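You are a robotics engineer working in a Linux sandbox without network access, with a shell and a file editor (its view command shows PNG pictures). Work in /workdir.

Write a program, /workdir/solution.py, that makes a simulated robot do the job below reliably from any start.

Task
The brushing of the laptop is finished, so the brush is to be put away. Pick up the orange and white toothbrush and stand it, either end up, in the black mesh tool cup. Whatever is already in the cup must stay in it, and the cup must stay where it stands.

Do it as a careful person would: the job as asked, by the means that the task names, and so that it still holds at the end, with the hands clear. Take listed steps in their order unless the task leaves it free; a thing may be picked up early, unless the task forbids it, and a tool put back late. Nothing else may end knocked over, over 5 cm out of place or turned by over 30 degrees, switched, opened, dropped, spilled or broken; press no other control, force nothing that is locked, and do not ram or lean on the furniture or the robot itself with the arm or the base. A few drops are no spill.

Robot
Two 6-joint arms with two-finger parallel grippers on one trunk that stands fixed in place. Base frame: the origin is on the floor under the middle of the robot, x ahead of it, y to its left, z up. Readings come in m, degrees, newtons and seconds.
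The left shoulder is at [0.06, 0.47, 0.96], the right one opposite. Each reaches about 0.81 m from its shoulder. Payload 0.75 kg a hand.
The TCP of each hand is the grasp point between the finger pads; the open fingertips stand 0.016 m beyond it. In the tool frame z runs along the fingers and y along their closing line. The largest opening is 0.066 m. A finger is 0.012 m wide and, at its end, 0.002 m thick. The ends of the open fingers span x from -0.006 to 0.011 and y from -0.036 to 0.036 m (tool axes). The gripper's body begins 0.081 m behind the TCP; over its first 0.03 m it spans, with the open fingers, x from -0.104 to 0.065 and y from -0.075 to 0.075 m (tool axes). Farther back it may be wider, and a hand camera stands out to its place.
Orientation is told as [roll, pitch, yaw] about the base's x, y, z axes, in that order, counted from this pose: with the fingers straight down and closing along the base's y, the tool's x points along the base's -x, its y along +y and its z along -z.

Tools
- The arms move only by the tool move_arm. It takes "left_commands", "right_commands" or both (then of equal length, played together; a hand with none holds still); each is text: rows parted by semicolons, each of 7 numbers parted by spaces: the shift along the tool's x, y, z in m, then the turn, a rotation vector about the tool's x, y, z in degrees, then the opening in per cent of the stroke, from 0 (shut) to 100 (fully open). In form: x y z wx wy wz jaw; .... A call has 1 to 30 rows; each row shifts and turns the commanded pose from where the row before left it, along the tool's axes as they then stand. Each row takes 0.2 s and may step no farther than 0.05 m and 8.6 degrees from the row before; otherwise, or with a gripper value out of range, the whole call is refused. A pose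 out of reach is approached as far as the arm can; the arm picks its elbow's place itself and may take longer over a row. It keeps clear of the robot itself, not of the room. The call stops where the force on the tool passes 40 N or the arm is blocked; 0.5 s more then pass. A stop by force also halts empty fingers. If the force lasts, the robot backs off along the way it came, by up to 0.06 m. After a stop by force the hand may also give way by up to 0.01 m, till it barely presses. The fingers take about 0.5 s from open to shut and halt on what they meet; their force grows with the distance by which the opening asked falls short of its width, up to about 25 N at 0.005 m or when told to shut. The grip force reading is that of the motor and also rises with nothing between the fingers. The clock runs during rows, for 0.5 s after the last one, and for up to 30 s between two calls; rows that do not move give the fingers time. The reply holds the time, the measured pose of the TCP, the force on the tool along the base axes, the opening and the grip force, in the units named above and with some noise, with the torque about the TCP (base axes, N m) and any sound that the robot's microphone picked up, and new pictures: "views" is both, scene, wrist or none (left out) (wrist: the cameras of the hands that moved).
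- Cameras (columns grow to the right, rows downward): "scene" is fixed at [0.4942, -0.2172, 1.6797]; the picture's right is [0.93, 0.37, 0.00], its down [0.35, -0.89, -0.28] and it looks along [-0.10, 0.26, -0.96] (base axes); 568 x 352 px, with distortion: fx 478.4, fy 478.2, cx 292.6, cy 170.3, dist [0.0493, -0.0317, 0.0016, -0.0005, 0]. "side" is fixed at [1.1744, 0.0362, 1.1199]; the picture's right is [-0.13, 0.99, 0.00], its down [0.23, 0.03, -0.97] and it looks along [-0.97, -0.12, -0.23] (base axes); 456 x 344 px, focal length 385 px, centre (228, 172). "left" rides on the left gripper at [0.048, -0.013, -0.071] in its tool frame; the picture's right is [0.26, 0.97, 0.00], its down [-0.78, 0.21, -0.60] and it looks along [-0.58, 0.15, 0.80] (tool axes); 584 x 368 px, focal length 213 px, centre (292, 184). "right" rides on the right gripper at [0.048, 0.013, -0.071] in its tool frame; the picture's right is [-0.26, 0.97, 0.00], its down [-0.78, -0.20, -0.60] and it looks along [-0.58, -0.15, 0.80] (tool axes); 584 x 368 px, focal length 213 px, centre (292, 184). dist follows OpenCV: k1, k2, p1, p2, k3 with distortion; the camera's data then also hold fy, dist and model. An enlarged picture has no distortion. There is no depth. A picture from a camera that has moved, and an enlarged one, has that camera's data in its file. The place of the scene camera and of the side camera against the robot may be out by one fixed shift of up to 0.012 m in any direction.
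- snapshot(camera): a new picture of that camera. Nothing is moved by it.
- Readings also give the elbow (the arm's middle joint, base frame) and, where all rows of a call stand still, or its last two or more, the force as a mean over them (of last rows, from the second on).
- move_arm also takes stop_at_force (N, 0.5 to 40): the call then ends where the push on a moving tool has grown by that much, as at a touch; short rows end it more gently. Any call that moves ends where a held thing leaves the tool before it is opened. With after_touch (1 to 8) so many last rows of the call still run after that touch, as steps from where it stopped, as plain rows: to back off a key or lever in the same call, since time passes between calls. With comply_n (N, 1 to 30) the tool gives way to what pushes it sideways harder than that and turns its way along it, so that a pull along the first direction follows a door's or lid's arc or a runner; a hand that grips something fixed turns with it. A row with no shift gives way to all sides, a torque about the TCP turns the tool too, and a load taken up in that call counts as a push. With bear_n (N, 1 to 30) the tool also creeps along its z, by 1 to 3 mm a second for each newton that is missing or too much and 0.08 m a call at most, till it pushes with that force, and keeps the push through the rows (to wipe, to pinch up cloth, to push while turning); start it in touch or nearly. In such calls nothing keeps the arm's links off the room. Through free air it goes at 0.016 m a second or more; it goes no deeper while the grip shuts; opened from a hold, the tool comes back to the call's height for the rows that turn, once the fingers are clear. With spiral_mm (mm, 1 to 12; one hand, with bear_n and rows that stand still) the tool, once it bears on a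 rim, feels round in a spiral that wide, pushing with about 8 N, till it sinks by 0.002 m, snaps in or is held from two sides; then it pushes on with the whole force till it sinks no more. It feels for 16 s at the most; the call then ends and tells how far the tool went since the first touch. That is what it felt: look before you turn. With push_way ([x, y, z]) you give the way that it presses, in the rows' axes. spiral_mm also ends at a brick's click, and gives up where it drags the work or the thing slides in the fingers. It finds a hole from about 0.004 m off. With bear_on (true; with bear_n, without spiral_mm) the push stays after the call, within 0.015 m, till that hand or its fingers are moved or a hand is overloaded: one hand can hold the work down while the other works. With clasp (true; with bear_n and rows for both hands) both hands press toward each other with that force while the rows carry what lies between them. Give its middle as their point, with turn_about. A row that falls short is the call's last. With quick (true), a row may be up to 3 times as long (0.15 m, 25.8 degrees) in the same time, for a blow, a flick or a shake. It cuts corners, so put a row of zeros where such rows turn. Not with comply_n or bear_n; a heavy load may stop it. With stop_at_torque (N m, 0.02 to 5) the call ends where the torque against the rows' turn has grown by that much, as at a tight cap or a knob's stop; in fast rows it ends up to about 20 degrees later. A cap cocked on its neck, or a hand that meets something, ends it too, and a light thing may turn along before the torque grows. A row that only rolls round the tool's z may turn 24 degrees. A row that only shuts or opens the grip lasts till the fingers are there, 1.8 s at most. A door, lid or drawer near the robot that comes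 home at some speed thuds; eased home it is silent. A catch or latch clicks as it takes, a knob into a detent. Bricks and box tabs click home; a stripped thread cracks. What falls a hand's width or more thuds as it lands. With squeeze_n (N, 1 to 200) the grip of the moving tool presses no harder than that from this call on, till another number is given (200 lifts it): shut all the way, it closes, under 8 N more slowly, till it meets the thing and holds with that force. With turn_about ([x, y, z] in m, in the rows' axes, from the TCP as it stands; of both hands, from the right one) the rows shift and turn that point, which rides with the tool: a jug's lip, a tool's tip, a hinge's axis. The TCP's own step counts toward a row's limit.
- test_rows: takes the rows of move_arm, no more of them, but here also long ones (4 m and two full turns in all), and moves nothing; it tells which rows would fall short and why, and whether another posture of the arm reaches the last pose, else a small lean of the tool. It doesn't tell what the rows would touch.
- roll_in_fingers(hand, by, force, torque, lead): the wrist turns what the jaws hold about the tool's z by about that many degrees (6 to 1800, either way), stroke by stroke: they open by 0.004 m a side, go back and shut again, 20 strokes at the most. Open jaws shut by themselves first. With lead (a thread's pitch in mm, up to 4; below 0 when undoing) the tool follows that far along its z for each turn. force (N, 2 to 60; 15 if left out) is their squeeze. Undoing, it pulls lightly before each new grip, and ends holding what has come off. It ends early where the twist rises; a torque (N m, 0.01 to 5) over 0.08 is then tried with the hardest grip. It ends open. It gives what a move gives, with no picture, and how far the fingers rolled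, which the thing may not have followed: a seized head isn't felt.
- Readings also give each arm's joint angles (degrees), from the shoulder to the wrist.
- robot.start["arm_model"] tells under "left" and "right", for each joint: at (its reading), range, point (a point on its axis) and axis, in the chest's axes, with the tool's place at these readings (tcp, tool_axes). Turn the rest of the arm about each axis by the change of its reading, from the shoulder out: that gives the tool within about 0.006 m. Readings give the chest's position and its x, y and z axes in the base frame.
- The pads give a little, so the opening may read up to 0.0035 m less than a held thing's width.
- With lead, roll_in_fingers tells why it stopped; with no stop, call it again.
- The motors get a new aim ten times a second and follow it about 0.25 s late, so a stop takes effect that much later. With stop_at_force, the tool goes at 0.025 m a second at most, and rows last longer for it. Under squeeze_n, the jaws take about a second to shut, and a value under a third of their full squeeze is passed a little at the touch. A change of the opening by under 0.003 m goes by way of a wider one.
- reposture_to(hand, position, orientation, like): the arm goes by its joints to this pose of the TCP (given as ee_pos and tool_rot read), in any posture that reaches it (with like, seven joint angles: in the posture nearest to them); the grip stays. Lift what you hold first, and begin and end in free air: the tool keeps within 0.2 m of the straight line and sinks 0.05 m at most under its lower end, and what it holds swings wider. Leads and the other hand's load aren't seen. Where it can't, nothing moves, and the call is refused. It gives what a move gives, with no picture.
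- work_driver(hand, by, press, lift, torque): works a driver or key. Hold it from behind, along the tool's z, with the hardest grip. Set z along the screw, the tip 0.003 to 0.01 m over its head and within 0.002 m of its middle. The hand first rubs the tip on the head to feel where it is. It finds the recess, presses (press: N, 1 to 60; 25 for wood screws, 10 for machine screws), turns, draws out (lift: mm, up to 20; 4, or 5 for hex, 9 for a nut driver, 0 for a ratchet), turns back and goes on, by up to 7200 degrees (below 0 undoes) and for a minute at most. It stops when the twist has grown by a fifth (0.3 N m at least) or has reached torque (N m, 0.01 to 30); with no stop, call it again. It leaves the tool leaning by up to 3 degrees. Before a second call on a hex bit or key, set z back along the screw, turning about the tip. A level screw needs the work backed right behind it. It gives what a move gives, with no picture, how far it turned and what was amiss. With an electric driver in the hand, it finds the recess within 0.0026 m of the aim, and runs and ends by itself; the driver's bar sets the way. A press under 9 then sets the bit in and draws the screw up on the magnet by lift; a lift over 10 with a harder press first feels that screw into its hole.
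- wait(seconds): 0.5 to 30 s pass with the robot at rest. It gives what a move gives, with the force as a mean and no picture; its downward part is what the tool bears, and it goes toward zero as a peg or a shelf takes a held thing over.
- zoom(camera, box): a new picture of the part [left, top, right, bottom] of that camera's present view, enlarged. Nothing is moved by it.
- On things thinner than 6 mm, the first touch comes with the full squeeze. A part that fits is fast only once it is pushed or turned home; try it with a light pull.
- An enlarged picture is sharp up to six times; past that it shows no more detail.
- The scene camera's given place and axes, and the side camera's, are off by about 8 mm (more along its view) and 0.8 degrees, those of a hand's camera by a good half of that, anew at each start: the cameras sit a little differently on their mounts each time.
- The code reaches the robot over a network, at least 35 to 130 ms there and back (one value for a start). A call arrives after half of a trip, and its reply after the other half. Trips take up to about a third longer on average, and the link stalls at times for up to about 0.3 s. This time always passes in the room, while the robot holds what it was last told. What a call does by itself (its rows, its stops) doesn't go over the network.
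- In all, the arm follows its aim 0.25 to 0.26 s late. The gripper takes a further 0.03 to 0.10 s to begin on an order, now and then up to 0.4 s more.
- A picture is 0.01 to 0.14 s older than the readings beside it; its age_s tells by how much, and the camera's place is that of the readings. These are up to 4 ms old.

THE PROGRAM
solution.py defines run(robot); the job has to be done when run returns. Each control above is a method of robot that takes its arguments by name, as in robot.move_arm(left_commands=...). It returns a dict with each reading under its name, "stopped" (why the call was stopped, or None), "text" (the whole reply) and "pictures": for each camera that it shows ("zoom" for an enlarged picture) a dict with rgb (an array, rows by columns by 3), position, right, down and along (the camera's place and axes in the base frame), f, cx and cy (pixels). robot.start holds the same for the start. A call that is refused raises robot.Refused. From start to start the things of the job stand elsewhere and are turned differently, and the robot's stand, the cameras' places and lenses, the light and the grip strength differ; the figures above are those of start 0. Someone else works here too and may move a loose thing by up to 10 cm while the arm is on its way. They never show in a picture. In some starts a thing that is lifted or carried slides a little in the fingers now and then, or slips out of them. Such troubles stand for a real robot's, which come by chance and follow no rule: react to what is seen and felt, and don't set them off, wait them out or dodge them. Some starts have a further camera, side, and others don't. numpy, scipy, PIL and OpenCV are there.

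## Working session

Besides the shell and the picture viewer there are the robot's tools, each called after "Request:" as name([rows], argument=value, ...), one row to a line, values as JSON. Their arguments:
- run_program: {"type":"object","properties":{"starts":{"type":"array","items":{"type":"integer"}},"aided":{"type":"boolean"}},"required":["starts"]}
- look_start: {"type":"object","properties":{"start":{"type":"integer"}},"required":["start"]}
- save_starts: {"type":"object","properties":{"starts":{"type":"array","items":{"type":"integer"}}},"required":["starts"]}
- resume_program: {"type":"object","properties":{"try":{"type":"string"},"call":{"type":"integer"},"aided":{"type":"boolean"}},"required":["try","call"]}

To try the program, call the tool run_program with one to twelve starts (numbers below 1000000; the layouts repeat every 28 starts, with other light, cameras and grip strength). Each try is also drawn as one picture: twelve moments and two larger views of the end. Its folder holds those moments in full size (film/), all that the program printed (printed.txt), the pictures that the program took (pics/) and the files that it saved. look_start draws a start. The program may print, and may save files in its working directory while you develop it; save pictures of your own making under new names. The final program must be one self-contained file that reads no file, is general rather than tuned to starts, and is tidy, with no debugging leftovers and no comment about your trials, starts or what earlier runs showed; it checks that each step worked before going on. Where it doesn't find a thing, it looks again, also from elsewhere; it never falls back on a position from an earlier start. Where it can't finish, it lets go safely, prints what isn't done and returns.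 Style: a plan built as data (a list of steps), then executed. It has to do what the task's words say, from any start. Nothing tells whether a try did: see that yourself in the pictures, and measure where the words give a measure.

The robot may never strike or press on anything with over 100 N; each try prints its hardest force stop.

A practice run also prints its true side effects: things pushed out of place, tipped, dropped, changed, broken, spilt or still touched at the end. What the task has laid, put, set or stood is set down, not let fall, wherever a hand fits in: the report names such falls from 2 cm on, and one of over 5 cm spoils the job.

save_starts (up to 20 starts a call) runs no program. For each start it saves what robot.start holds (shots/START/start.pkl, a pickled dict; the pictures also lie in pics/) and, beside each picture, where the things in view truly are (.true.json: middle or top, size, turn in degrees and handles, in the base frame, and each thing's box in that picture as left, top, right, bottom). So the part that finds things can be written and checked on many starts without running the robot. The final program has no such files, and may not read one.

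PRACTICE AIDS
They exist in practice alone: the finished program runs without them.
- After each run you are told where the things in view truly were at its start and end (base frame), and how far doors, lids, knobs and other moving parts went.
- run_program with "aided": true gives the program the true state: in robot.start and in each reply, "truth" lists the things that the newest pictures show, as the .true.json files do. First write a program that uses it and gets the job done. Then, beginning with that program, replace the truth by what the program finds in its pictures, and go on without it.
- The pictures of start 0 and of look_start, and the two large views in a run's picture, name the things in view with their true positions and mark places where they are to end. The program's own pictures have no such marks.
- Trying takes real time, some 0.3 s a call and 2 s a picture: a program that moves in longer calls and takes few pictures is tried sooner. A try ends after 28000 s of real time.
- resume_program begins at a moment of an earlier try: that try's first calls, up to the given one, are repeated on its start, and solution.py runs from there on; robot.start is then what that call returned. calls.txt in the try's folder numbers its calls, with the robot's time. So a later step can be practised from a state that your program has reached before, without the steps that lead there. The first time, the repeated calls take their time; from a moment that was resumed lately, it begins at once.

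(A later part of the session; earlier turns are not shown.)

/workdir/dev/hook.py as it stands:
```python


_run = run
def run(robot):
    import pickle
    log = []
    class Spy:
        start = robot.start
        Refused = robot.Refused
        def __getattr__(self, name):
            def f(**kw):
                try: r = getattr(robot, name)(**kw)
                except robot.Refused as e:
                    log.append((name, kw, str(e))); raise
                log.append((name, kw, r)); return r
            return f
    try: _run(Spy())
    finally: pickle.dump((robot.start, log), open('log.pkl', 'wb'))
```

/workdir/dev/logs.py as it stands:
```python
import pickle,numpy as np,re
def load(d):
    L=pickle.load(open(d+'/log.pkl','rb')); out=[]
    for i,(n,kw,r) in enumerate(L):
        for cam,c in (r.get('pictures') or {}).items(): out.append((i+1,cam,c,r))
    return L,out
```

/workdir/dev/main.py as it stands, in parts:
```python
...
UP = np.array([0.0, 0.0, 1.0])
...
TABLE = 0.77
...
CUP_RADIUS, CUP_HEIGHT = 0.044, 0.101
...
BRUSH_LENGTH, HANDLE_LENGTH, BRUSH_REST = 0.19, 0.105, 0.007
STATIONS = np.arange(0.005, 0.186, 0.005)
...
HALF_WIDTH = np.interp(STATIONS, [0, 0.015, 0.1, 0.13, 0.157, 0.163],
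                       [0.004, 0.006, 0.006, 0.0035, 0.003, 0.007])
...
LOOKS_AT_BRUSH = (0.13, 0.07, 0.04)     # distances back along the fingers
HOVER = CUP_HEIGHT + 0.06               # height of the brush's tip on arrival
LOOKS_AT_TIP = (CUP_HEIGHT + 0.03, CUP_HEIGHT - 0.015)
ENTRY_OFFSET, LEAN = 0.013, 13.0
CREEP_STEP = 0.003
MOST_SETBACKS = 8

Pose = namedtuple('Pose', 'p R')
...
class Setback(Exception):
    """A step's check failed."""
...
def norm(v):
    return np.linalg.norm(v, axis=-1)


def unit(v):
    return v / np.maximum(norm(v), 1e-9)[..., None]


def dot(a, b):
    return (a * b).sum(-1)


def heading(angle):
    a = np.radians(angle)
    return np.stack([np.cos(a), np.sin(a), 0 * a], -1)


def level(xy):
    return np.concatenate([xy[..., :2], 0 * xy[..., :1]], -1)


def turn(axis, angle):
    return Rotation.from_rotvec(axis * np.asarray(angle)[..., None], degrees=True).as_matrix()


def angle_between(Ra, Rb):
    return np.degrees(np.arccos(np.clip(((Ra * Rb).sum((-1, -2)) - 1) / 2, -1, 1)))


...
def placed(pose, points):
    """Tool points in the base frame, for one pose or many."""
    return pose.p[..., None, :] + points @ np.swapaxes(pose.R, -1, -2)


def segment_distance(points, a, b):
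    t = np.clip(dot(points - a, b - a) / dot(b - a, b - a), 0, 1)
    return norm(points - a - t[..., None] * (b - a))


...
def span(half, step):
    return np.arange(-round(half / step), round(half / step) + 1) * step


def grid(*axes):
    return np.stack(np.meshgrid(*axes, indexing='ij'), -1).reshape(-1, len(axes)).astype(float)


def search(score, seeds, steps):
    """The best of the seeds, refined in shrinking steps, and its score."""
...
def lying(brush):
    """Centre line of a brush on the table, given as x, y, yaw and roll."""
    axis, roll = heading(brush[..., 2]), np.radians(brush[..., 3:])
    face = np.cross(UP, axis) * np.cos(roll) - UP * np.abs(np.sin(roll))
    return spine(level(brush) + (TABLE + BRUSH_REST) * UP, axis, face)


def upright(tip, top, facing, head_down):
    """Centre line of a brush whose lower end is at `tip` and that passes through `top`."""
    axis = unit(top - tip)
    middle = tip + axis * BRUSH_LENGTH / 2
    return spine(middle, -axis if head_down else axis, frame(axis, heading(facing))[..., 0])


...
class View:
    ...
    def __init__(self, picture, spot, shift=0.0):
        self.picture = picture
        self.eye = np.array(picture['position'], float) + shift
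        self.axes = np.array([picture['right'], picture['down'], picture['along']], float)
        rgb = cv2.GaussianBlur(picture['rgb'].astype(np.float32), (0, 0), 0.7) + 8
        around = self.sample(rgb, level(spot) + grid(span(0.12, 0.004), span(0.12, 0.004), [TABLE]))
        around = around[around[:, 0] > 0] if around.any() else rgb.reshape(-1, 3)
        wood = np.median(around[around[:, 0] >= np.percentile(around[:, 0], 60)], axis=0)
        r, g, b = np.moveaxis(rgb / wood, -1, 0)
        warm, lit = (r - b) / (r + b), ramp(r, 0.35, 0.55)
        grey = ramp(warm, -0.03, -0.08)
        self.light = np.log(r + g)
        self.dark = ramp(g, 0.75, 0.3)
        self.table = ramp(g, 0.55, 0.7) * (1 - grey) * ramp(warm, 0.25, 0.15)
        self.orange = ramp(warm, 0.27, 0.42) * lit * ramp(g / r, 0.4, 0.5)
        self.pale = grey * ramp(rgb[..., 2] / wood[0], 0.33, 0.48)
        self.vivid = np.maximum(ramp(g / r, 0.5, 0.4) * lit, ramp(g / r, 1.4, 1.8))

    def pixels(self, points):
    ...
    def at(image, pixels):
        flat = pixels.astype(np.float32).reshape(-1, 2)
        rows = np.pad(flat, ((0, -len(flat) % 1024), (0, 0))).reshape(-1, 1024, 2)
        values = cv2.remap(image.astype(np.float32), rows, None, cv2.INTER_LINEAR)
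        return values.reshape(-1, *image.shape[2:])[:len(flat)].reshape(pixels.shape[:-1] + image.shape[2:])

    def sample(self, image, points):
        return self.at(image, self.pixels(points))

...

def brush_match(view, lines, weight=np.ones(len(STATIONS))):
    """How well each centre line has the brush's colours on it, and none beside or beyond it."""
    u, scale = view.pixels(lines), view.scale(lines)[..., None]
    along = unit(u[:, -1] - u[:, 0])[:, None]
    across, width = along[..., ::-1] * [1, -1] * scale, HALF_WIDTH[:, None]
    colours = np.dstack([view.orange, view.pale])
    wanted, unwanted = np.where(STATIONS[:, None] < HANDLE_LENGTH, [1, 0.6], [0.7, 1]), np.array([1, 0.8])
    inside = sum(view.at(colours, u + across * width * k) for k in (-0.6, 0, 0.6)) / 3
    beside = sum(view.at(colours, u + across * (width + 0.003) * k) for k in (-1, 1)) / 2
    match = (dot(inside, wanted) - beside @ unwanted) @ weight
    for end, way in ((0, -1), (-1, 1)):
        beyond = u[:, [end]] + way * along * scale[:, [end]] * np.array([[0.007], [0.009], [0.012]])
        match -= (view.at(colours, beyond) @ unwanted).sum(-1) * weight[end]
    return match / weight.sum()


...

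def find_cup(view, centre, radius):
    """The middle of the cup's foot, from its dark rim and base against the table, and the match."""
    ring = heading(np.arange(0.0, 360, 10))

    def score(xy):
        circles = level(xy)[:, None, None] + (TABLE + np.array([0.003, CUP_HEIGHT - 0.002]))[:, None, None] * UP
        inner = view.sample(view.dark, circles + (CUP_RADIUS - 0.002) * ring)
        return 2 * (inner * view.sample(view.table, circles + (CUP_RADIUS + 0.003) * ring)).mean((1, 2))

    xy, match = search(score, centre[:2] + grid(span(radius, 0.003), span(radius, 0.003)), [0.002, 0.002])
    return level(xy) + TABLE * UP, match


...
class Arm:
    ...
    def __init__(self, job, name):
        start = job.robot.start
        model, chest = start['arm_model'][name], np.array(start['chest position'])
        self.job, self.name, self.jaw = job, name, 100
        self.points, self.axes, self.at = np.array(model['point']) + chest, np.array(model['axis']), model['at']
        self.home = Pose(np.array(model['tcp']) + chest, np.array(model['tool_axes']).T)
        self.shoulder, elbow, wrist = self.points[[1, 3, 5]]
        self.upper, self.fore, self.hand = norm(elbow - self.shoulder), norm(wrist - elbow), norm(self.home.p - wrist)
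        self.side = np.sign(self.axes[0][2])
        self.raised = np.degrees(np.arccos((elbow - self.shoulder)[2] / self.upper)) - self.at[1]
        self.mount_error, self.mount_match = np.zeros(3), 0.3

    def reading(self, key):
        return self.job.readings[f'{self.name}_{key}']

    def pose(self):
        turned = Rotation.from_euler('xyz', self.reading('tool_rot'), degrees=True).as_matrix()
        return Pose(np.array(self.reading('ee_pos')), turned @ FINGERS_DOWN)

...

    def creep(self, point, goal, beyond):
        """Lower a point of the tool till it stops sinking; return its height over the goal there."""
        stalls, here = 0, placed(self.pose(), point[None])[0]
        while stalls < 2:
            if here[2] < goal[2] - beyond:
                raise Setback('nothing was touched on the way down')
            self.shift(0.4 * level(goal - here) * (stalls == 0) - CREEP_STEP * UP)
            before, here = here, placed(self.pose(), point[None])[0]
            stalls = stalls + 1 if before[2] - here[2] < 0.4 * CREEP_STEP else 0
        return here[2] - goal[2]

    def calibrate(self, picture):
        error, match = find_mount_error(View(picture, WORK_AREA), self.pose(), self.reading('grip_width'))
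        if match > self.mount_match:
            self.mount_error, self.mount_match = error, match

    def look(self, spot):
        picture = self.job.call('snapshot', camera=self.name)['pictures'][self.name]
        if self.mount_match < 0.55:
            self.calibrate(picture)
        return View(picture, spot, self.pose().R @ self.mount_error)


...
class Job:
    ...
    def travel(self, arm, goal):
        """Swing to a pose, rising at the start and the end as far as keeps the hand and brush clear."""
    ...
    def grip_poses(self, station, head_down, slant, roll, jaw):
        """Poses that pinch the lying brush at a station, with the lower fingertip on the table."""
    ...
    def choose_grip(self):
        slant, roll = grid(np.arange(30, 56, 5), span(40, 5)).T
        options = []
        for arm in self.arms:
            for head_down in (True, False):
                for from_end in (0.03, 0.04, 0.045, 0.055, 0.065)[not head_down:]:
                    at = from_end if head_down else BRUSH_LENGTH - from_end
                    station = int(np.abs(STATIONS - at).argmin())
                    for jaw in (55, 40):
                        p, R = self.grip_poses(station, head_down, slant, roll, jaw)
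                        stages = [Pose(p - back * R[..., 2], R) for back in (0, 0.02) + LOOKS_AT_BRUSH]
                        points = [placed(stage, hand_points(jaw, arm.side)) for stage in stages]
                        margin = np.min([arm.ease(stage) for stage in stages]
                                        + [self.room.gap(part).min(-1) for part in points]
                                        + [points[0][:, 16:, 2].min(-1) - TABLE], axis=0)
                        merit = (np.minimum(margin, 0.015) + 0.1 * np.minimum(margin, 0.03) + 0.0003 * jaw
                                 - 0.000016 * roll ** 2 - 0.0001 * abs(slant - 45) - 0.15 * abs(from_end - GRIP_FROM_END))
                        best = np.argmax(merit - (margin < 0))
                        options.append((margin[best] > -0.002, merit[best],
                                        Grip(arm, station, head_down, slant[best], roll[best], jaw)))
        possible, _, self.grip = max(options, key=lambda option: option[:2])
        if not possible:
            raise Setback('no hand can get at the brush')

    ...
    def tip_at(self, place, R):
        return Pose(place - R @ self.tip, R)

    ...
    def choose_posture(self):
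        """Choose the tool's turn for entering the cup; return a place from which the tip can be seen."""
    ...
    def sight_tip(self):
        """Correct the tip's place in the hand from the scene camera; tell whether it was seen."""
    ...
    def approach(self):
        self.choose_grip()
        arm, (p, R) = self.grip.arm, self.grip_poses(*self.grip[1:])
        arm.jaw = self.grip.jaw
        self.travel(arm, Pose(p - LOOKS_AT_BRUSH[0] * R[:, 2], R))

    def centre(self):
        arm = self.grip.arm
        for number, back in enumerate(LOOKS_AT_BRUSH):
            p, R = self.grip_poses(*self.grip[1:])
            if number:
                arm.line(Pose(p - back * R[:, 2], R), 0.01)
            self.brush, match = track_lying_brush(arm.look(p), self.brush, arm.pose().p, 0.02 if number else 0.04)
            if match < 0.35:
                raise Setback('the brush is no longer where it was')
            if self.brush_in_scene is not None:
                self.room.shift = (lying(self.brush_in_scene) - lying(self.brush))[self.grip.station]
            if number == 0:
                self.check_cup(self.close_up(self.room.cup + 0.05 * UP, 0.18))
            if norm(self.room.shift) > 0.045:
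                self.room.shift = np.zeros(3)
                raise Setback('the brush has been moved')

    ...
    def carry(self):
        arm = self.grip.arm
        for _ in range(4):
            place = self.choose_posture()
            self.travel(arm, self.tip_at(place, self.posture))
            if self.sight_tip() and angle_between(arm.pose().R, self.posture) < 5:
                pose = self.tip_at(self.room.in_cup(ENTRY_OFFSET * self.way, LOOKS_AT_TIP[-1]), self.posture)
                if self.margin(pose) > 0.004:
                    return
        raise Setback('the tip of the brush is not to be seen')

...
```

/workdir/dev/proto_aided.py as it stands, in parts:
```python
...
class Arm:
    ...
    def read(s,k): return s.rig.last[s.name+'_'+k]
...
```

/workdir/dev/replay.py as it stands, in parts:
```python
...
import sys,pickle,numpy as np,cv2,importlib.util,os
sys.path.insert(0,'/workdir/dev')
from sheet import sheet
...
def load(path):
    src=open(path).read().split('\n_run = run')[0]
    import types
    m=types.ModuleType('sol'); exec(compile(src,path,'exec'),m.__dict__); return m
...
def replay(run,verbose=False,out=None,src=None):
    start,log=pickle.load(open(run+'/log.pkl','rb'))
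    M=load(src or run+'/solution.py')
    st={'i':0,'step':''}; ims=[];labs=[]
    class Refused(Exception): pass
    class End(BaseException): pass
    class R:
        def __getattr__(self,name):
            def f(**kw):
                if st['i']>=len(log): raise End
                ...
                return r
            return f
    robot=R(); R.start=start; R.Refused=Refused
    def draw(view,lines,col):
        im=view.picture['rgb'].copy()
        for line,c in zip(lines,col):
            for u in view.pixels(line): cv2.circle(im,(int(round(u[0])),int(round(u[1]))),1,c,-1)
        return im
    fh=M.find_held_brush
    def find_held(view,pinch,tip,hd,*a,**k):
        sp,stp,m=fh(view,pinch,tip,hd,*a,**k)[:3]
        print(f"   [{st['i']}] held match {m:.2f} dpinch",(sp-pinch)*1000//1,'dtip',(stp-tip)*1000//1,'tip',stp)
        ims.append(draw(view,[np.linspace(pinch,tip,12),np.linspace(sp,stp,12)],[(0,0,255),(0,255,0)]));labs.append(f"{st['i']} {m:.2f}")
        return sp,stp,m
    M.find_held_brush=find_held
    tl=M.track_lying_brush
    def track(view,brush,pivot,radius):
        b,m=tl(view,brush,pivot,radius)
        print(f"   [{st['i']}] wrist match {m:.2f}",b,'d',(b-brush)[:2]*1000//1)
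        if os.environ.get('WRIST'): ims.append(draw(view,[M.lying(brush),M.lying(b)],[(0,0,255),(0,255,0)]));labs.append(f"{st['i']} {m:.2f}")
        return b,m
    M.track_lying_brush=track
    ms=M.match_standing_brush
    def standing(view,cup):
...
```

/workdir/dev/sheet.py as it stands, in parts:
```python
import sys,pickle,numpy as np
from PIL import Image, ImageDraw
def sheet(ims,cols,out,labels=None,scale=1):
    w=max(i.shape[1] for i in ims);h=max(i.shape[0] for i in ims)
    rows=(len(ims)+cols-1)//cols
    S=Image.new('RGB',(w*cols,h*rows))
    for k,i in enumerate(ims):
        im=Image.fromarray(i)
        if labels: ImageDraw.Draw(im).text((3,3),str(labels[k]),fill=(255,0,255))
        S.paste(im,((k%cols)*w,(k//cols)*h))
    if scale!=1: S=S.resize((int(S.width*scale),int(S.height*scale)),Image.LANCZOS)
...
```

View /tmp/a.png

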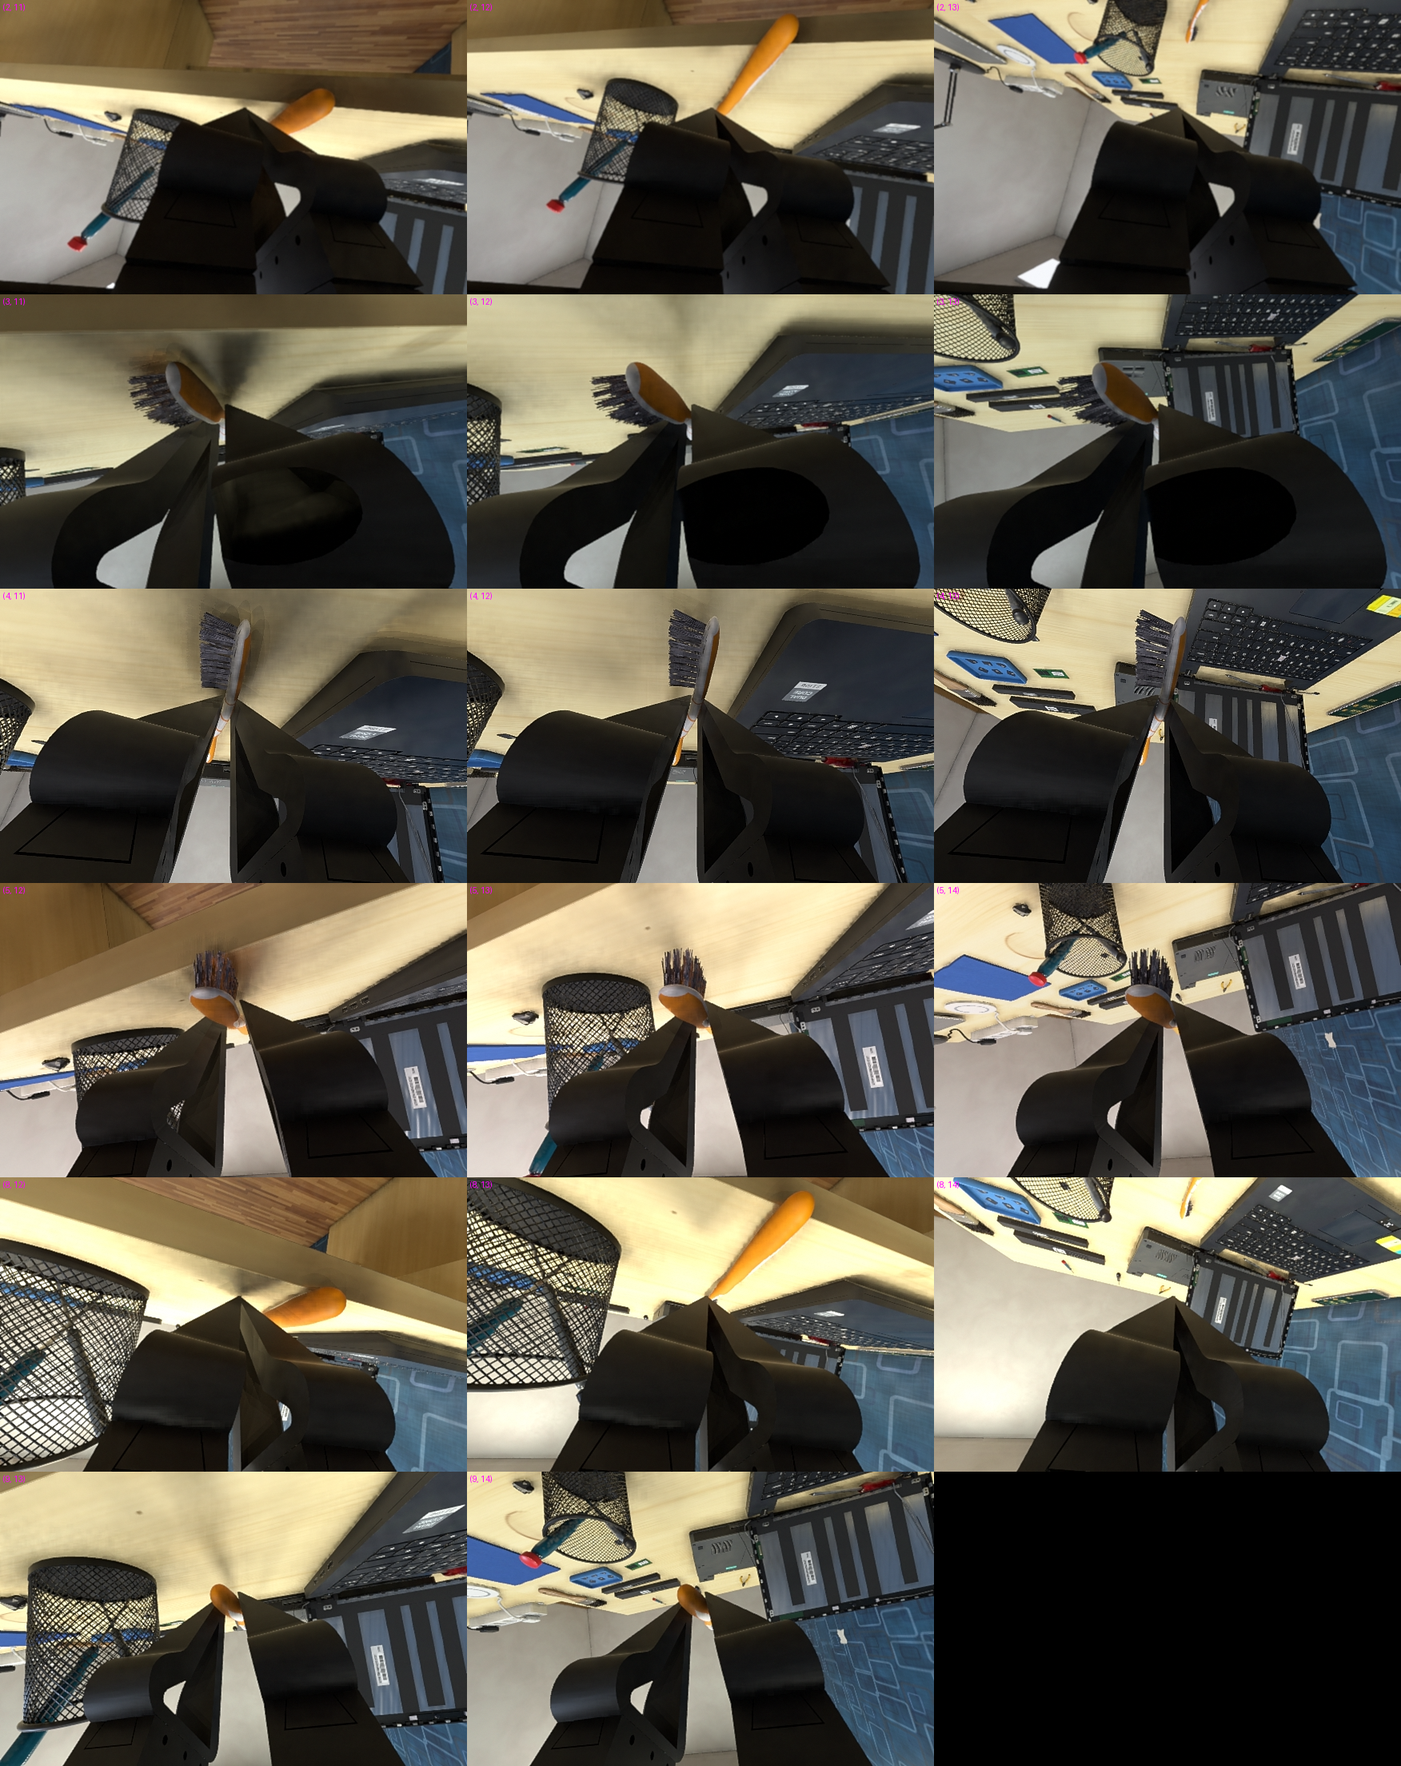

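```bash
cd /workdir; cp dev/main.py dev/main_v1.py; python3 - <<'E'
s=open('dev/main.py').read()
a=s.index('def brush_match('); b=s.index('def find_cup(')
new='''def brush_match(view, lines):
    """How well each centre line has the brush's colours on it, and none beside or beyond it.

    The second result is the length of the line that the picture shows.
    """
    u, scale = view.pixels(lines), view.scale(lines)[..., None]
    along = unit(u[:, -1] - u[:, 0])[:, None]
    across, width = along[..., ::-1] * [1, -1] * scale, HALF_WIDTH[:, None]
    colours = np.dstack([view.orange, view.pale])
    wanted, unwanted = np.where(STATIONS[:, None] < HANDLE_LENGTH, [1, 0.6], [0.7, 1]), np.array([1, 0.8])
    inside = sum(view.at(colours, u + across * width * k) for k in (-0.6, 0, 0.6)) / 3
    beside = sum(view.at(colours, u + across * (width + 0.003) * k) for k in (-1, 1)) / 2
    match = dot(inside, wanted) - beside @ unwanted
    for end, way in ((0, -1), (-1, 1)):
        beyond = u[:, [end]] + way * along * scale[:, [end]] * np.array([[0.007], [0.009], [0.012]])
        match[:, end] -= (view.at(colours, beyond) @ unwanted).sum(-1)
    shown = view.at(np.ones_like(view.pale), u) * (np.abs(dot(np.gradient(u, axis=1), along)) + 0.1)
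    return dot(match, shown) / (shown.sum(-1) + 1e-6), shown.sum(-1) / view.scale(view.spot)


def fit_brush(view, lines, seeds, steps, firmness=0.0):
    """The values whose line covers the most of the brush, drawn to zero by `firmness`; and its match."""
    def score(x):
        match, length = brush_match(view, lines(x))
        return 10 * (match - 0.25) * length - dot(firmness * x, x)

    best, _ = search(score, seeds, steps)
    match, length = brush_match(view, lines(best[None]))
    return best, match[0] * min(1, length[0] / 0.02)


def find_lying_brush(view, centre, radius):
    """The brush on the table as (x, y, yaw, roll), and its match."""
    side = span(radius, 0.002)
    spots = level(centre) + grid(side, side, [TABLE + BRUSH_REST])
    mask = (view.sample(view.orange, spots) > 0.3).reshape(len(side), -1).astype(np.uint8)
    _, labels, stats, _ = cv2.connectedComponentsWithStats(cv2.dilate(mask, np.ones((3, 3))))
    found = [(None, 0.0)]
    for label in 1 + np.argsort(-stats[1:, cv2.CC_STAT_AREA])[:6]:
        blob = spots[labels.ravel() == label, :2]
        if len(blob) < 60:
            break
        way = np.linalg.svd(blob - blob.mean(0), full_matrices=False)[2][0]
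        along, across, yaw, flip, roll = grid(span(0.07, 0.005), span(0.003, 0.003), span(4, 4),
                                              [0, 180], [0, 90, 180]).T
        yaw += np.degrees(np.arctan2(way[1], way[0]))
        shift = along[:, None] * heading(yaw) + across[:, None] * heading(yaw + 90)
        seeds = np.c_[blob.mean(0) + shift[:, :2], yaw + flip, roll]
        brush, match = fit_brush(view, lying, seeds, [0.003, 0.003, 2, 60])
        found.append((brush, match * view.sample(np.ones_like(view.pale), lying(brush)).mean()))
    return max(found, key=lambda f: f[1])


def track_lying_brush(view, brush, pivot, radius):
    """Find a known brush again from a hand, which may be pitched a little about `pivot`."""
    along, across = heading(brush[2]), heading(brush[2] + 90)

    def moved(x):
        shift = x[..., :1] * along + x[..., 1:2] * across
        return brush + np.concatenate([shift[..., :2], x[..., 2:3], 0 * x[..., :1]], -1)

    def lines(x):
        return pivot + (lying(moved(x)) - pivot) @ turn(across, x[:, 3])

    seeds = grid(span(radius, 0.005), span(radius, 0.003), span(9, 3), span(4, 4))
    best, match = fit_brush(view, lines, seeds, [0.005, 0.002, 2, 3], np.array([0.12 / radius ** 2, 0, 0, 0.001]))
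    return moved(best), match


def find_held_brush(view, pinch, tip, head_down):
    """Where the pinch and the lower tip of a hanging brush are seen, and the match."""
    def ends(x):
        top = pinch + level(x[..., 2:4])
        return top + unit(tip + level(x) - top) * norm(tip - pinch), top

    def lines(x):
        return upright(*ends(x), x[:, 4], head_down)

    seeds = grid(span(0.054, 0.006), span(0.054, 0.006), span(0.024, 0.006), span(0.024, 0.006), [0, 90, 180, 270])
    best, match = fit_brush(view, lines, seeds, [0.005, 0.005, 0.005, 0.005, 60], np.array([10, 10, 60, 60, 0]))
    seen_tip, seen_pinch = ends(best)
    return seen_pinch, seen_tip, match


def match_standing_brush(view, cup):
    """How well the picture shows a brush that stands on the cup's floor and leans in its mouth."""
    seeds = grid(span(0.036, 0.009), span(0.036, 0.009), np.arange(0, 360, 5), [0.026, 0.037], [0, 90, 180, 270])
    found = []
    for head_down in (False, True):
        def lines(x):
            foot = level(x) * np.minimum(1, 0.038 / (norm(x[:, :2]) + 1e-9))[:, None]
            mouth = heading(x[:, 2]) * np.minimum(x[:, 3:4], 0.04) + CUP_HEIGHT * UP
            return upright(cup + foot, cup + mouth, x[:, 4], head_down)

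        best, match = fit_brush(view, lines, seeds, [0.006, 0.006, 4, 0.006, 60])
        found.append(match * (view.sample(view.orange, lines(best[None])).mean() > 0.05))
    return max(found)


'''
s=s[:a]+new+s[b:]
s=s.replace("        self.picture = picture\n","        self.picture, self.spot = picture, spot\n")
open('dev/main.py','w').write(s)
E
cat > /tmp/t.py <<'E'
import sys; sys.path.insert(0,'/workdir/dev')
import os,time; os.environ['WRIST']='1'
import replay,pickle,numpy as np,cv2
from sheet import sheet
# re-fit the same inputs with the new code
N=replay.load('/workdir/dev/main.py')
ims=[];labs=[]
for run in sys.argv[1:]:
    start,log=pickle.load(open(run+'/log.pkl','rb'))
    calls=[]
    old=replay.load
    def ld(p):
        M=old(p)
        for n in('find_held_brush','track_lying_brush'):
            def mk(f,n):
                def g(*a): calls.append((n,a)); return f(*a)
                return g
            setattr(M,n,mk(getattr(M,n),n))
        return M
    replay.load=ld
    import io,contextlib
    with contextlib.redirect_stdout(io.StringIO()): replay.replay(run)
    replay.load=old
    b=None
    for n,a in calls:
        v=a[0]; t=time.time()
        im=v.picture['rgb'].copy()
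        if n=='track_lying_brush':
            v.spot=N.lying(a[1])[18]
            b0=a[1] if b is None else b
            b,m=N.track_lying_brush(v,b0,*a[2:]); L=[N.lying(b0),N.lying(b)]; print(run,'wrist',b,round(m,2),round(time.time()-t,1))
        else:
            v.spot=a[2]
            sp,st,m=N.find_held_brush(*a); L=[np.linspace(a[1],a[2],12),np.linspace(sp,st,12)]; print(run,'held',(sp-a[1])*1000//1,st,round(m,2),round(time.time()-t,1))
        for line,c in zip(L,[(0,0,255),(0,255,0)]):
            for u in v.pixels(line): cv2.circle(im,(int(round(u[0])),int(round(u[1]))),1,c,-1)
        ims.append(cv2.resize(im,(584,368)));labs.append(round(m,2))
sheet(ims,3,'/tmp/a.png',labs)
E
python3 /tmp/t.py runs/007_start2 runs/007_start12
```

```text
runs/007_start2 wrist [  0.512  -0.015 -21.69  -30.   ] 0.46 0.1
runs/007_start2 wrist [  0.507  -0.013 -20.69  -30.   ] 0.71 0.0
runs/007_start2 wrist [  0.504  -0.013 -20.69  -30.   ] 0.7 0.0
runs/007_start2 held [24.  6.  0.] [ 0.523 -0.143  0.984] 0.63 0.7
runs/007_start2 held [8. 5. 0.] [ 0.563 -0.111  0.882] 0.7 0.7
runs/007_start2 held [9. 4. 0.] [ 0.543 -0.12   0.861] 0.85 0.7
runs/007_start2 held [2. 2. 0.] [ 0.521 -0.131  0.904] 0.81 0.7
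runs/007_start2 held [3. 0. 0.] [ 0.538 -0.122  0.945] 0.81 0.9
runs/007_start2 held [0. 1. 0.] [ 0.52  -0.133  0.915] 0.82 0.9
runs/007_start2 held [0. 0. 0.] [ 0.53  -0.127  0.857] 0.68 0.9
runs/007_start12 wrist [  0.538  -0.001 203.631   0.   ] 0.7 0.1
runs/007_start12 wrist [  0.538   0.002 204.131   0.   ] 0.76 0.0
runs/007_start12 wrist [  0.543   0.004 202.131   0.   ] 0.76 0.0
runs/007_start12 held [ 3. -8.  0.] [ 0.517 -0.146  0.956] 0.69 0.8
runs/007_start12 held [ 2. -3.  0.] [ 0.529 -0.122  0.904] 0.73 0.8
runs/007_start12 held [0. 0. 0.] [ 0.53  -0.127  0.858] 0.74 0.8
```

View /tmp/a.png

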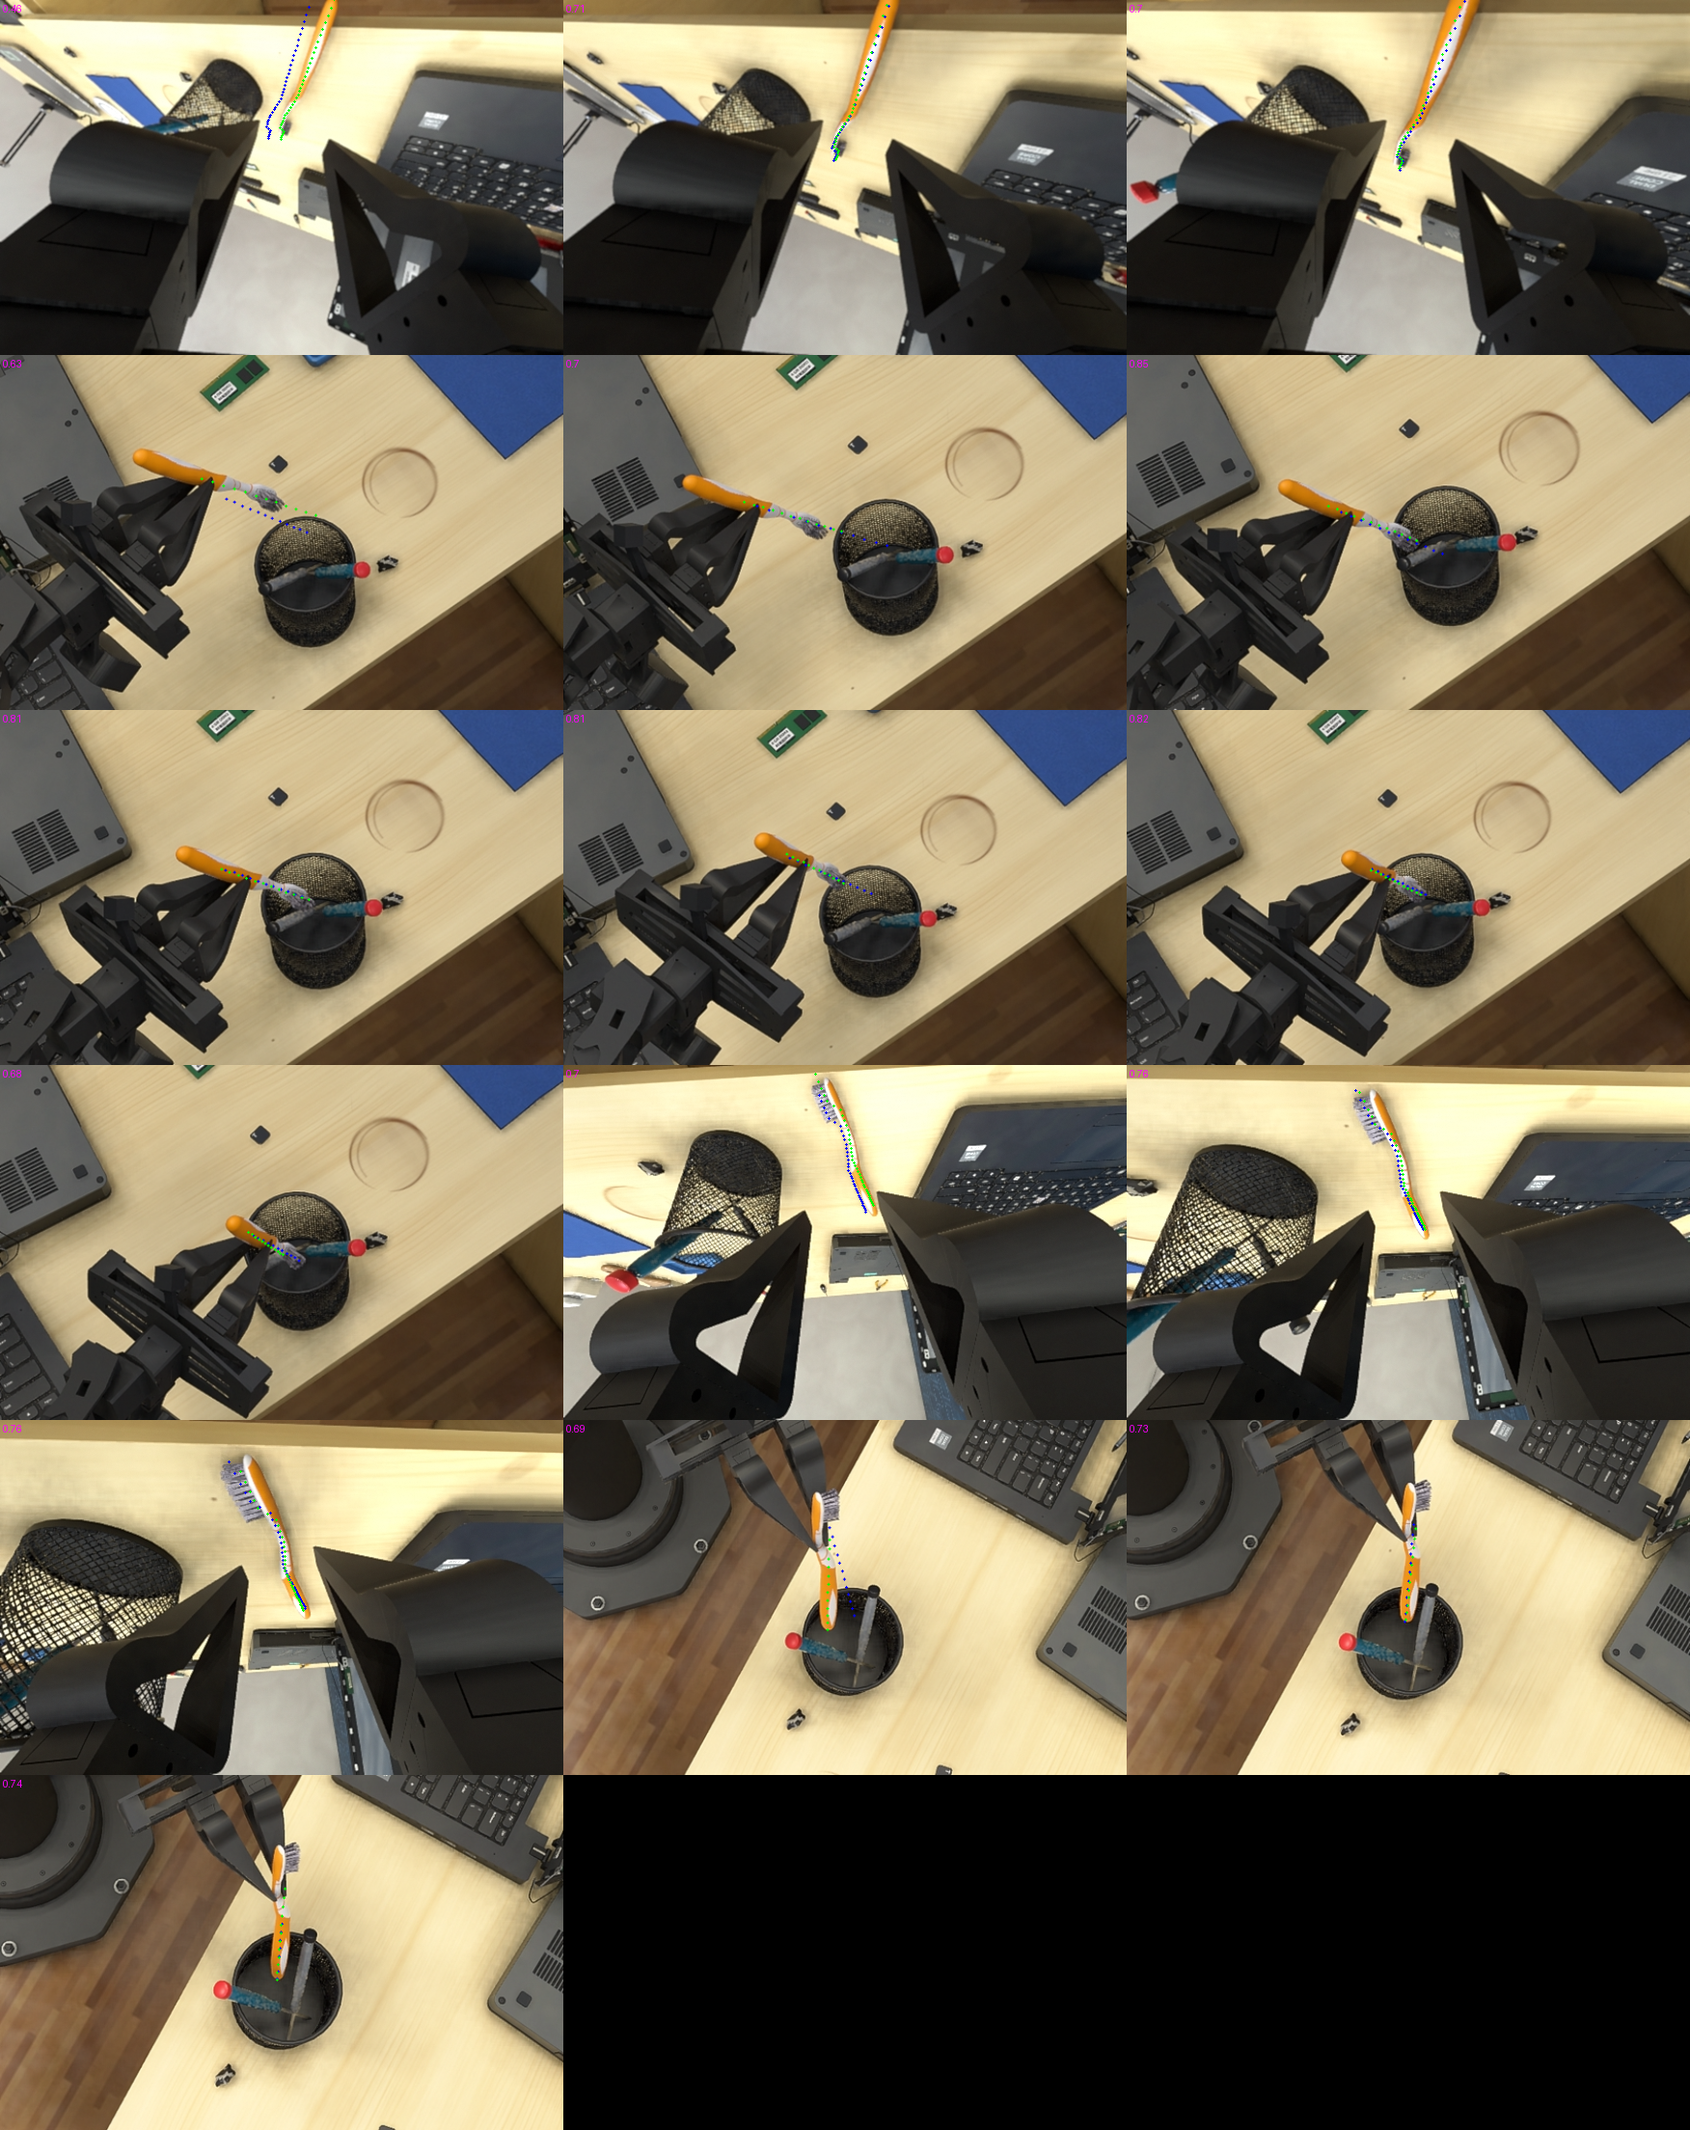

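```bash
cd /workdir; python3 - <<'E'
s=open('dev/main.py').read()
a=s.index('def find_held_brush('); b=s.index('def match_standing_brush(')
new='''def find_held_brush(view, pinch, tip, head_down):
    """Where the pinch and the lower tip of a hanging brush are seen, and the match."""
    def ends(x):
        top = pinch + level(x[..., 2:4])
        return top + unit(tip + level(x) - top) * (norm(tip - pinch) + x[..., 4:5]), top

    def lines(x):
        return upright(*ends(x), x[:, 5], head_down)

    seeds = grid(*[span(0.06, 0.006)] * 2, *[span(0.018, 0.006)] * 2, span(0.025, 0.025), [0, 90, 180, 270])
    best, match = fit_brush(view, lines, seeds, [0.005] * 4 + [0.012, 60], np.array([8, 8, 80, 80, 50, 0]))
    seen_tip, seen_pinch = ends(best)
    return seen_pinch, seen_tip, match


'''
s=s[:a]+new+s[b:]
open('dev/main.py','w').write(s)
E
python3 /tmp/t.py runs/007_start2 runs/007_start12 | grep held
python3 - <<'E'
import sys; sys.path.insert(0,'/workdir/dev')
from logs import load
import numpy as np
for s in range(2,14):
    L,out=load(f'/workdir/runs/006_start{s}')
    row=[]
    prev=None
    for n,k,r in L:
        if n!='move_arm': continue
        a='left' if 'left_commands' in k else 'right'
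        if k[a+'_commands'].count(';')==0 and prev is not None:
            row.append(f"{(r[a+'_ee_pos'][2]-prev[a+'_ee_pos'][2])*1000:.0f}/{r[a+'_ft_force'][2]:.0f}")
        elif row and row[-1]!='|': row.append('|')
        prev=r
    print(s,' '.join(row))
E
```

```text
runs/007_start2 held [19.  1.  0.] [ 0.544 -0.126  0.997] 0.87 1.5
runs/007_start2 held [2. 2. 0.] [ 0.567 -0.1    0.893] 0.82 1.4
runs/007_start2 held [-2. -2.  0.] [ 0.531 -0.114  0.888] 0.75 1.4
runs/007_start2 held [2. 2. 0.] [ 0.522 -0.133  0.898] 0.85 1.3
runs/007_start2 held [3. 0. 0.] [ 0.539 -0.123  0.942] 0.83 1.4
runs/007_start2 held [2. 2. 0.] [ 0.524 -0.136  0.907] 0.84 1.4
runs/007_start2 held [0. 0. 0.] [ 0.529 -0.128  0.854] 0.67 1.4
runs/007_start12 held [-4.  6.  0.] [ 0.517 -0.144  0.941] 0.66 1.4
runs/007_start12 held [ 2. -3.  0.] [ 0.529 -0.122  0.904] 0.73 1.4
runs/007_start12 held [0. 0. 0.] [ 0.53  -0.127  0.858] 0.74 1.5
2 -16/5 | -6/3 | -1/2 -3/2 -3/2 -3/2 -2/3 -3/2 -5/3 -1/4 -4/3 -4/3 -3/3 -2/2 -2/2 -3/4 -5/3 -3/4 -1/4 -4/4 -4/4 -3/4 |
3 -15/6 | -3/7 -3/6 -3/7 -3/7 -3/6 -3/7 -3/6 -2/7 -0/8 0/10 |
4 -8/6 | -2/2 -3/2 -3/3 -4/2 -1/4 -3/3 -2/4 -0/5 -0/6 |
5 -7/-0 | -6/0 -11/-5 2/-5 | -5/4 -3/4 -2/5 -2/6 -0/8 0/9 |
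6 1/5 -3/2 | -7/7 -1/-2 -3/-7 | 0/-2 1/0 |
7 -3/6 | -3/0 -4/1 -2/3 -3/1 -3/2 -1/3 -6/2 -2/2 -0/5 -0/5 |
8 -3/3 -20/-6 2/1 | -7/4 -5/2 -4/1 -4/2 -2/2 -3/2 0/3 -3/4 -7/3 -2/3 -3/3 -2/2 -4/3 -3/3 -4/2 -2/4 -1/4 -1/6 0/6 |
9 -2/5 -4/-1 -3/3 | -3/5 -3/5 -3/6 -2/6 -4/6 -2/4 -3/5 -3/5 -0/7 -0/7 |
10 -18/4 | -10/6 | -6/1 -1/2 -3/4 -3/3 -5/1 -1/3 -4/2 -2/3 -3/3 -4/3 -0/4 -0/5 |
11 -1/2 -8/-3 3/-6 2/-1 | -11/7 -6/1 | -4/6 -3/6 -3/7 -3/6 -2/7 -3/7 -2/7 -3/7 -3/7 -3/6 -3/6 -3/6 -3/6 -3/6 -4/6 -3/6 -3/5 -2/6 -2/7 -0/9 |
12 -2/7 -10/1 | -3/6 -4/6 -3/6 -3/6 -5/6 -1/7 -3/5 -3/6 -3/6 -3/5 -2/6 -3/5 -3/6 -4/6 -3/6 -2/5 -3/6 -3/6 -2/6 -2/7 |
13 -5/6 -13/-4 4/-6 | -2/6 -2/5 -3/6 -3/5 -3/6 -4/6 -3/5 -3/5 -2/6 -3/5 -0/8 0/9 |
```

```bash
cd /workdir; python3 - <<'E'
s=open('dev/main.py').read()
def rep(a,b):
    global s
    assert s.count(a)==1,(s.count(a),a)
    s=s.replace(a,b)
rep("np.array([8, 8, 80, 80, 50, 0])","np.array([8, 8, 80, 80, 90, 0])")
a=s.index('    def creep('); b=s.index('    def calibrate(')
s=s[:a]+'''    def creep(self, point, goal, beyond):
        """Lower a point of the tool till it rests on something; return its height over the goal there."""
        stalls, here = 0, placed(self.pose(), point[None])[0]
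        while stalls < 8:
            if here[2] < goal[2] - beyond:
                raise Setback('nothing was touched on the way down')
            self.shift(0.4 * level(goal - here) * (stalls == 0) - CREEP_STEP * UP)
            before, here = here, placed(self.pose(), point[None])[0]
            push = self.reading('ft_force')[2]
            stalls = stalls + 1 if before[2] - here[2] < 0.4 * CREEP_STEP else 0
            if stalls == 0:
                self.drag += 0.4 * (push - self.drag)
            elif stalls >= 2 and push > self.drag + TOUCH_FORCE:
                break
        return here[2] - goal[2]

'''+s[b:]
rep("        self.mount_error, self.mount_match = np.zeros(3), 0.3\n","        self.mount_error, self.mount_match = np.zeros(3), 0.3\n        self.drag = 4.0     # the upward force that friction alone shows while the tool sinks\n")
rep("CREEP_STEP = 0.003\n","CREEP_STEP, TOUCH_FORCE = 0.003, 2.5\n")
rep("LOOKS_AT_TIP = (CUP_HEIGHT + 0.03, CUP_HEIGHT - 0.015)","LOOKS_AT_TIP = (CUP_HEIGHT + 0.035, CUP_HEIGHT - 0.015)")
rep("def segment_distance(",'''def stand_off(pose, back):
    """A pose drawn back along the fingers, and a little more along the table."""
    z = pose.R[..., 2]
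    return Pose(pose.p - back * (z + 0.17 * unit(level(z))), pose.R)


def segment_distance(''')
rep('''                        p, R = self.grip_poses(station, head_down, slant, roll, jaw)
                        stages = [Pose(p - back * R[..., 2], R) for back in (0, 0.02) + LOOKS_AT_BRUSH]
''','''                        poses = self.grip_poses(station, head_down, slant, roll, jaw)
                        stages = [stand_off(poses, back) for back in (0, 0.02) + LOOKS_AT_BRUSH]
''')
rep('''        arm, (p, R) = self.grip.arm, self.grip_poses(*self.grip[1:])
        arm.jaw = self.grip.jaw
        self.travel(arm, Pose(p - LOOKS_AT_BRUSH[0] * R[:, 2], R))
''','''        self.grip.arm.jaw = self.grip.jaw
        self.travel(self.grip.arm, stand_off(self.grip_poses(*self.grip[1:]), LOOKS_AT_BRUSH[0]))
''')
rep('''            p, R = self.grip_poses(*self.grip[1:])
            if number:
                arm.line(Pose(p - back * R[:, 2], R), 0.01)
            self.brush, match = track_lying_brush(arm.look(p), self.brush, arm.pose().p, 0.02 if number else 0.04)
''','''            goal = self.grip_poses(*self.grip[1:])
            if number:
                arm.line(stand_off(goal, back), 0.01)
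            self.brush, match = track_lying_brush(arm.look(goal.p), self.brush, arm.pose().p, 0.02 if number else 0.04)
''')
rep('''            place = self.choose_posture()
            self.travel(arm, self.tip_at(place, self.posture))
            if self.sight_tip() and angle_between(arm.pose().R, self.posture) < 5:
''','''            place, expected = self.choose_posture(), self.tip
            self.travel(arm, self.tip_at(place, self.posture))
            if self.sight_tip() and norm(self.tip - expected) < 0.022:
''')
open('dev/main.py','w').write(s)
E
cat dev/plan40.py | head -50; cat dev/main.py dev/hook.py > solution.py
```

```text
import sys,time,pickle,json; sys.path.insert(0,'/workdir/dev')
from main import *
import main
np.set_printoptions(precision=3,suppress=True,linewidth=200)
class Fake:
    def __init__(s,st): s.start=st
for s in [int(a) for a in sys.argv[1:]] or range(40):
    st=pickle.load(open(f'shots/{s}/start.pkl','rb')); j=Job(Fake(st)); v=j.scene
    T={t['name']:t for t in json.load(open(f'shots/{s}/pics/000_scene.true.json'))['things']}
    cup,_=find_cup(v,WORK_AREA,0.3); j.room.cup=cup
    j.room.sticks=[(cup+np.array(a),cup+np.array(b)) for a,b in(((0.034,0,0),(-0.049,-0.031,0.135)),((0.023,-0.027,0),(-0.005,0.048,0.118)))]
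    j.brush,_=find_lying_brush(v,WORK_AREA,0.36)
    # laptop only, as the start picture has the grippers in it
    side=span(WORK_RADIUS,0.003); S=(WORK_AREA+grid(side,side,[0])).reshape(len(side),-1,3)-cup
    cl=(((S[...,0]>-0.055)&(S[...,1]>0.21))|(S[...,0]>0.18)).astype(np.uint8)
    j.room.free=0.003*(cv2.distanceTransform(1-cl,cv2.DIST_L2,5)-cv2.distanceTransform(cl,cv2.DIST_L2,5))
    t0=time.time()
    try: j.choose_grip()
    except Setback as e: print(s,e); continue
    g=j.grip; P=j.grip_poses(*g[1:]); t1=time.time()
    gap=j.room.gap(placed(P,hand_points(g.jaw,g.arm.side))).min()
    line=lying(j.brush); rest=line[-1 if g.head_down else 0]-line[g.station]; j.tip=PINCH+P.R.T@(rest+0.005*unit(rest))
    try: place=j.choose_posture()
    except Setback as e: print(s,e); continue
    po=j.tip_at(place,j.posture); ax=j.posture@unit(PINCH-j.tip)
    sg=[j.sight(j.tip_at(j.room.in_cup(ENTRY_OFFSET*j.way,h),j.posture)) for h in LOOKS_AT_TIP]
    print(s,g.arm.name[0],*g[1:],'gap %.3f ease %.3f'%(gap,g.arm.ease(P)),'| way %.0f'%np.degrees(np.arctan2(j.way[1],j.way[0])),'aside',(place-j.room.in_cup(ENTRY_OFFSET*j.way,HOVER))[:2],'ax',ax[:2].round(2),'sight %.3f'%j.sight(po),np.array(sg),'m %.3f'%j.margin(po),'%.1f %.1f'%(t1-t0,time.time()-t1))
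```

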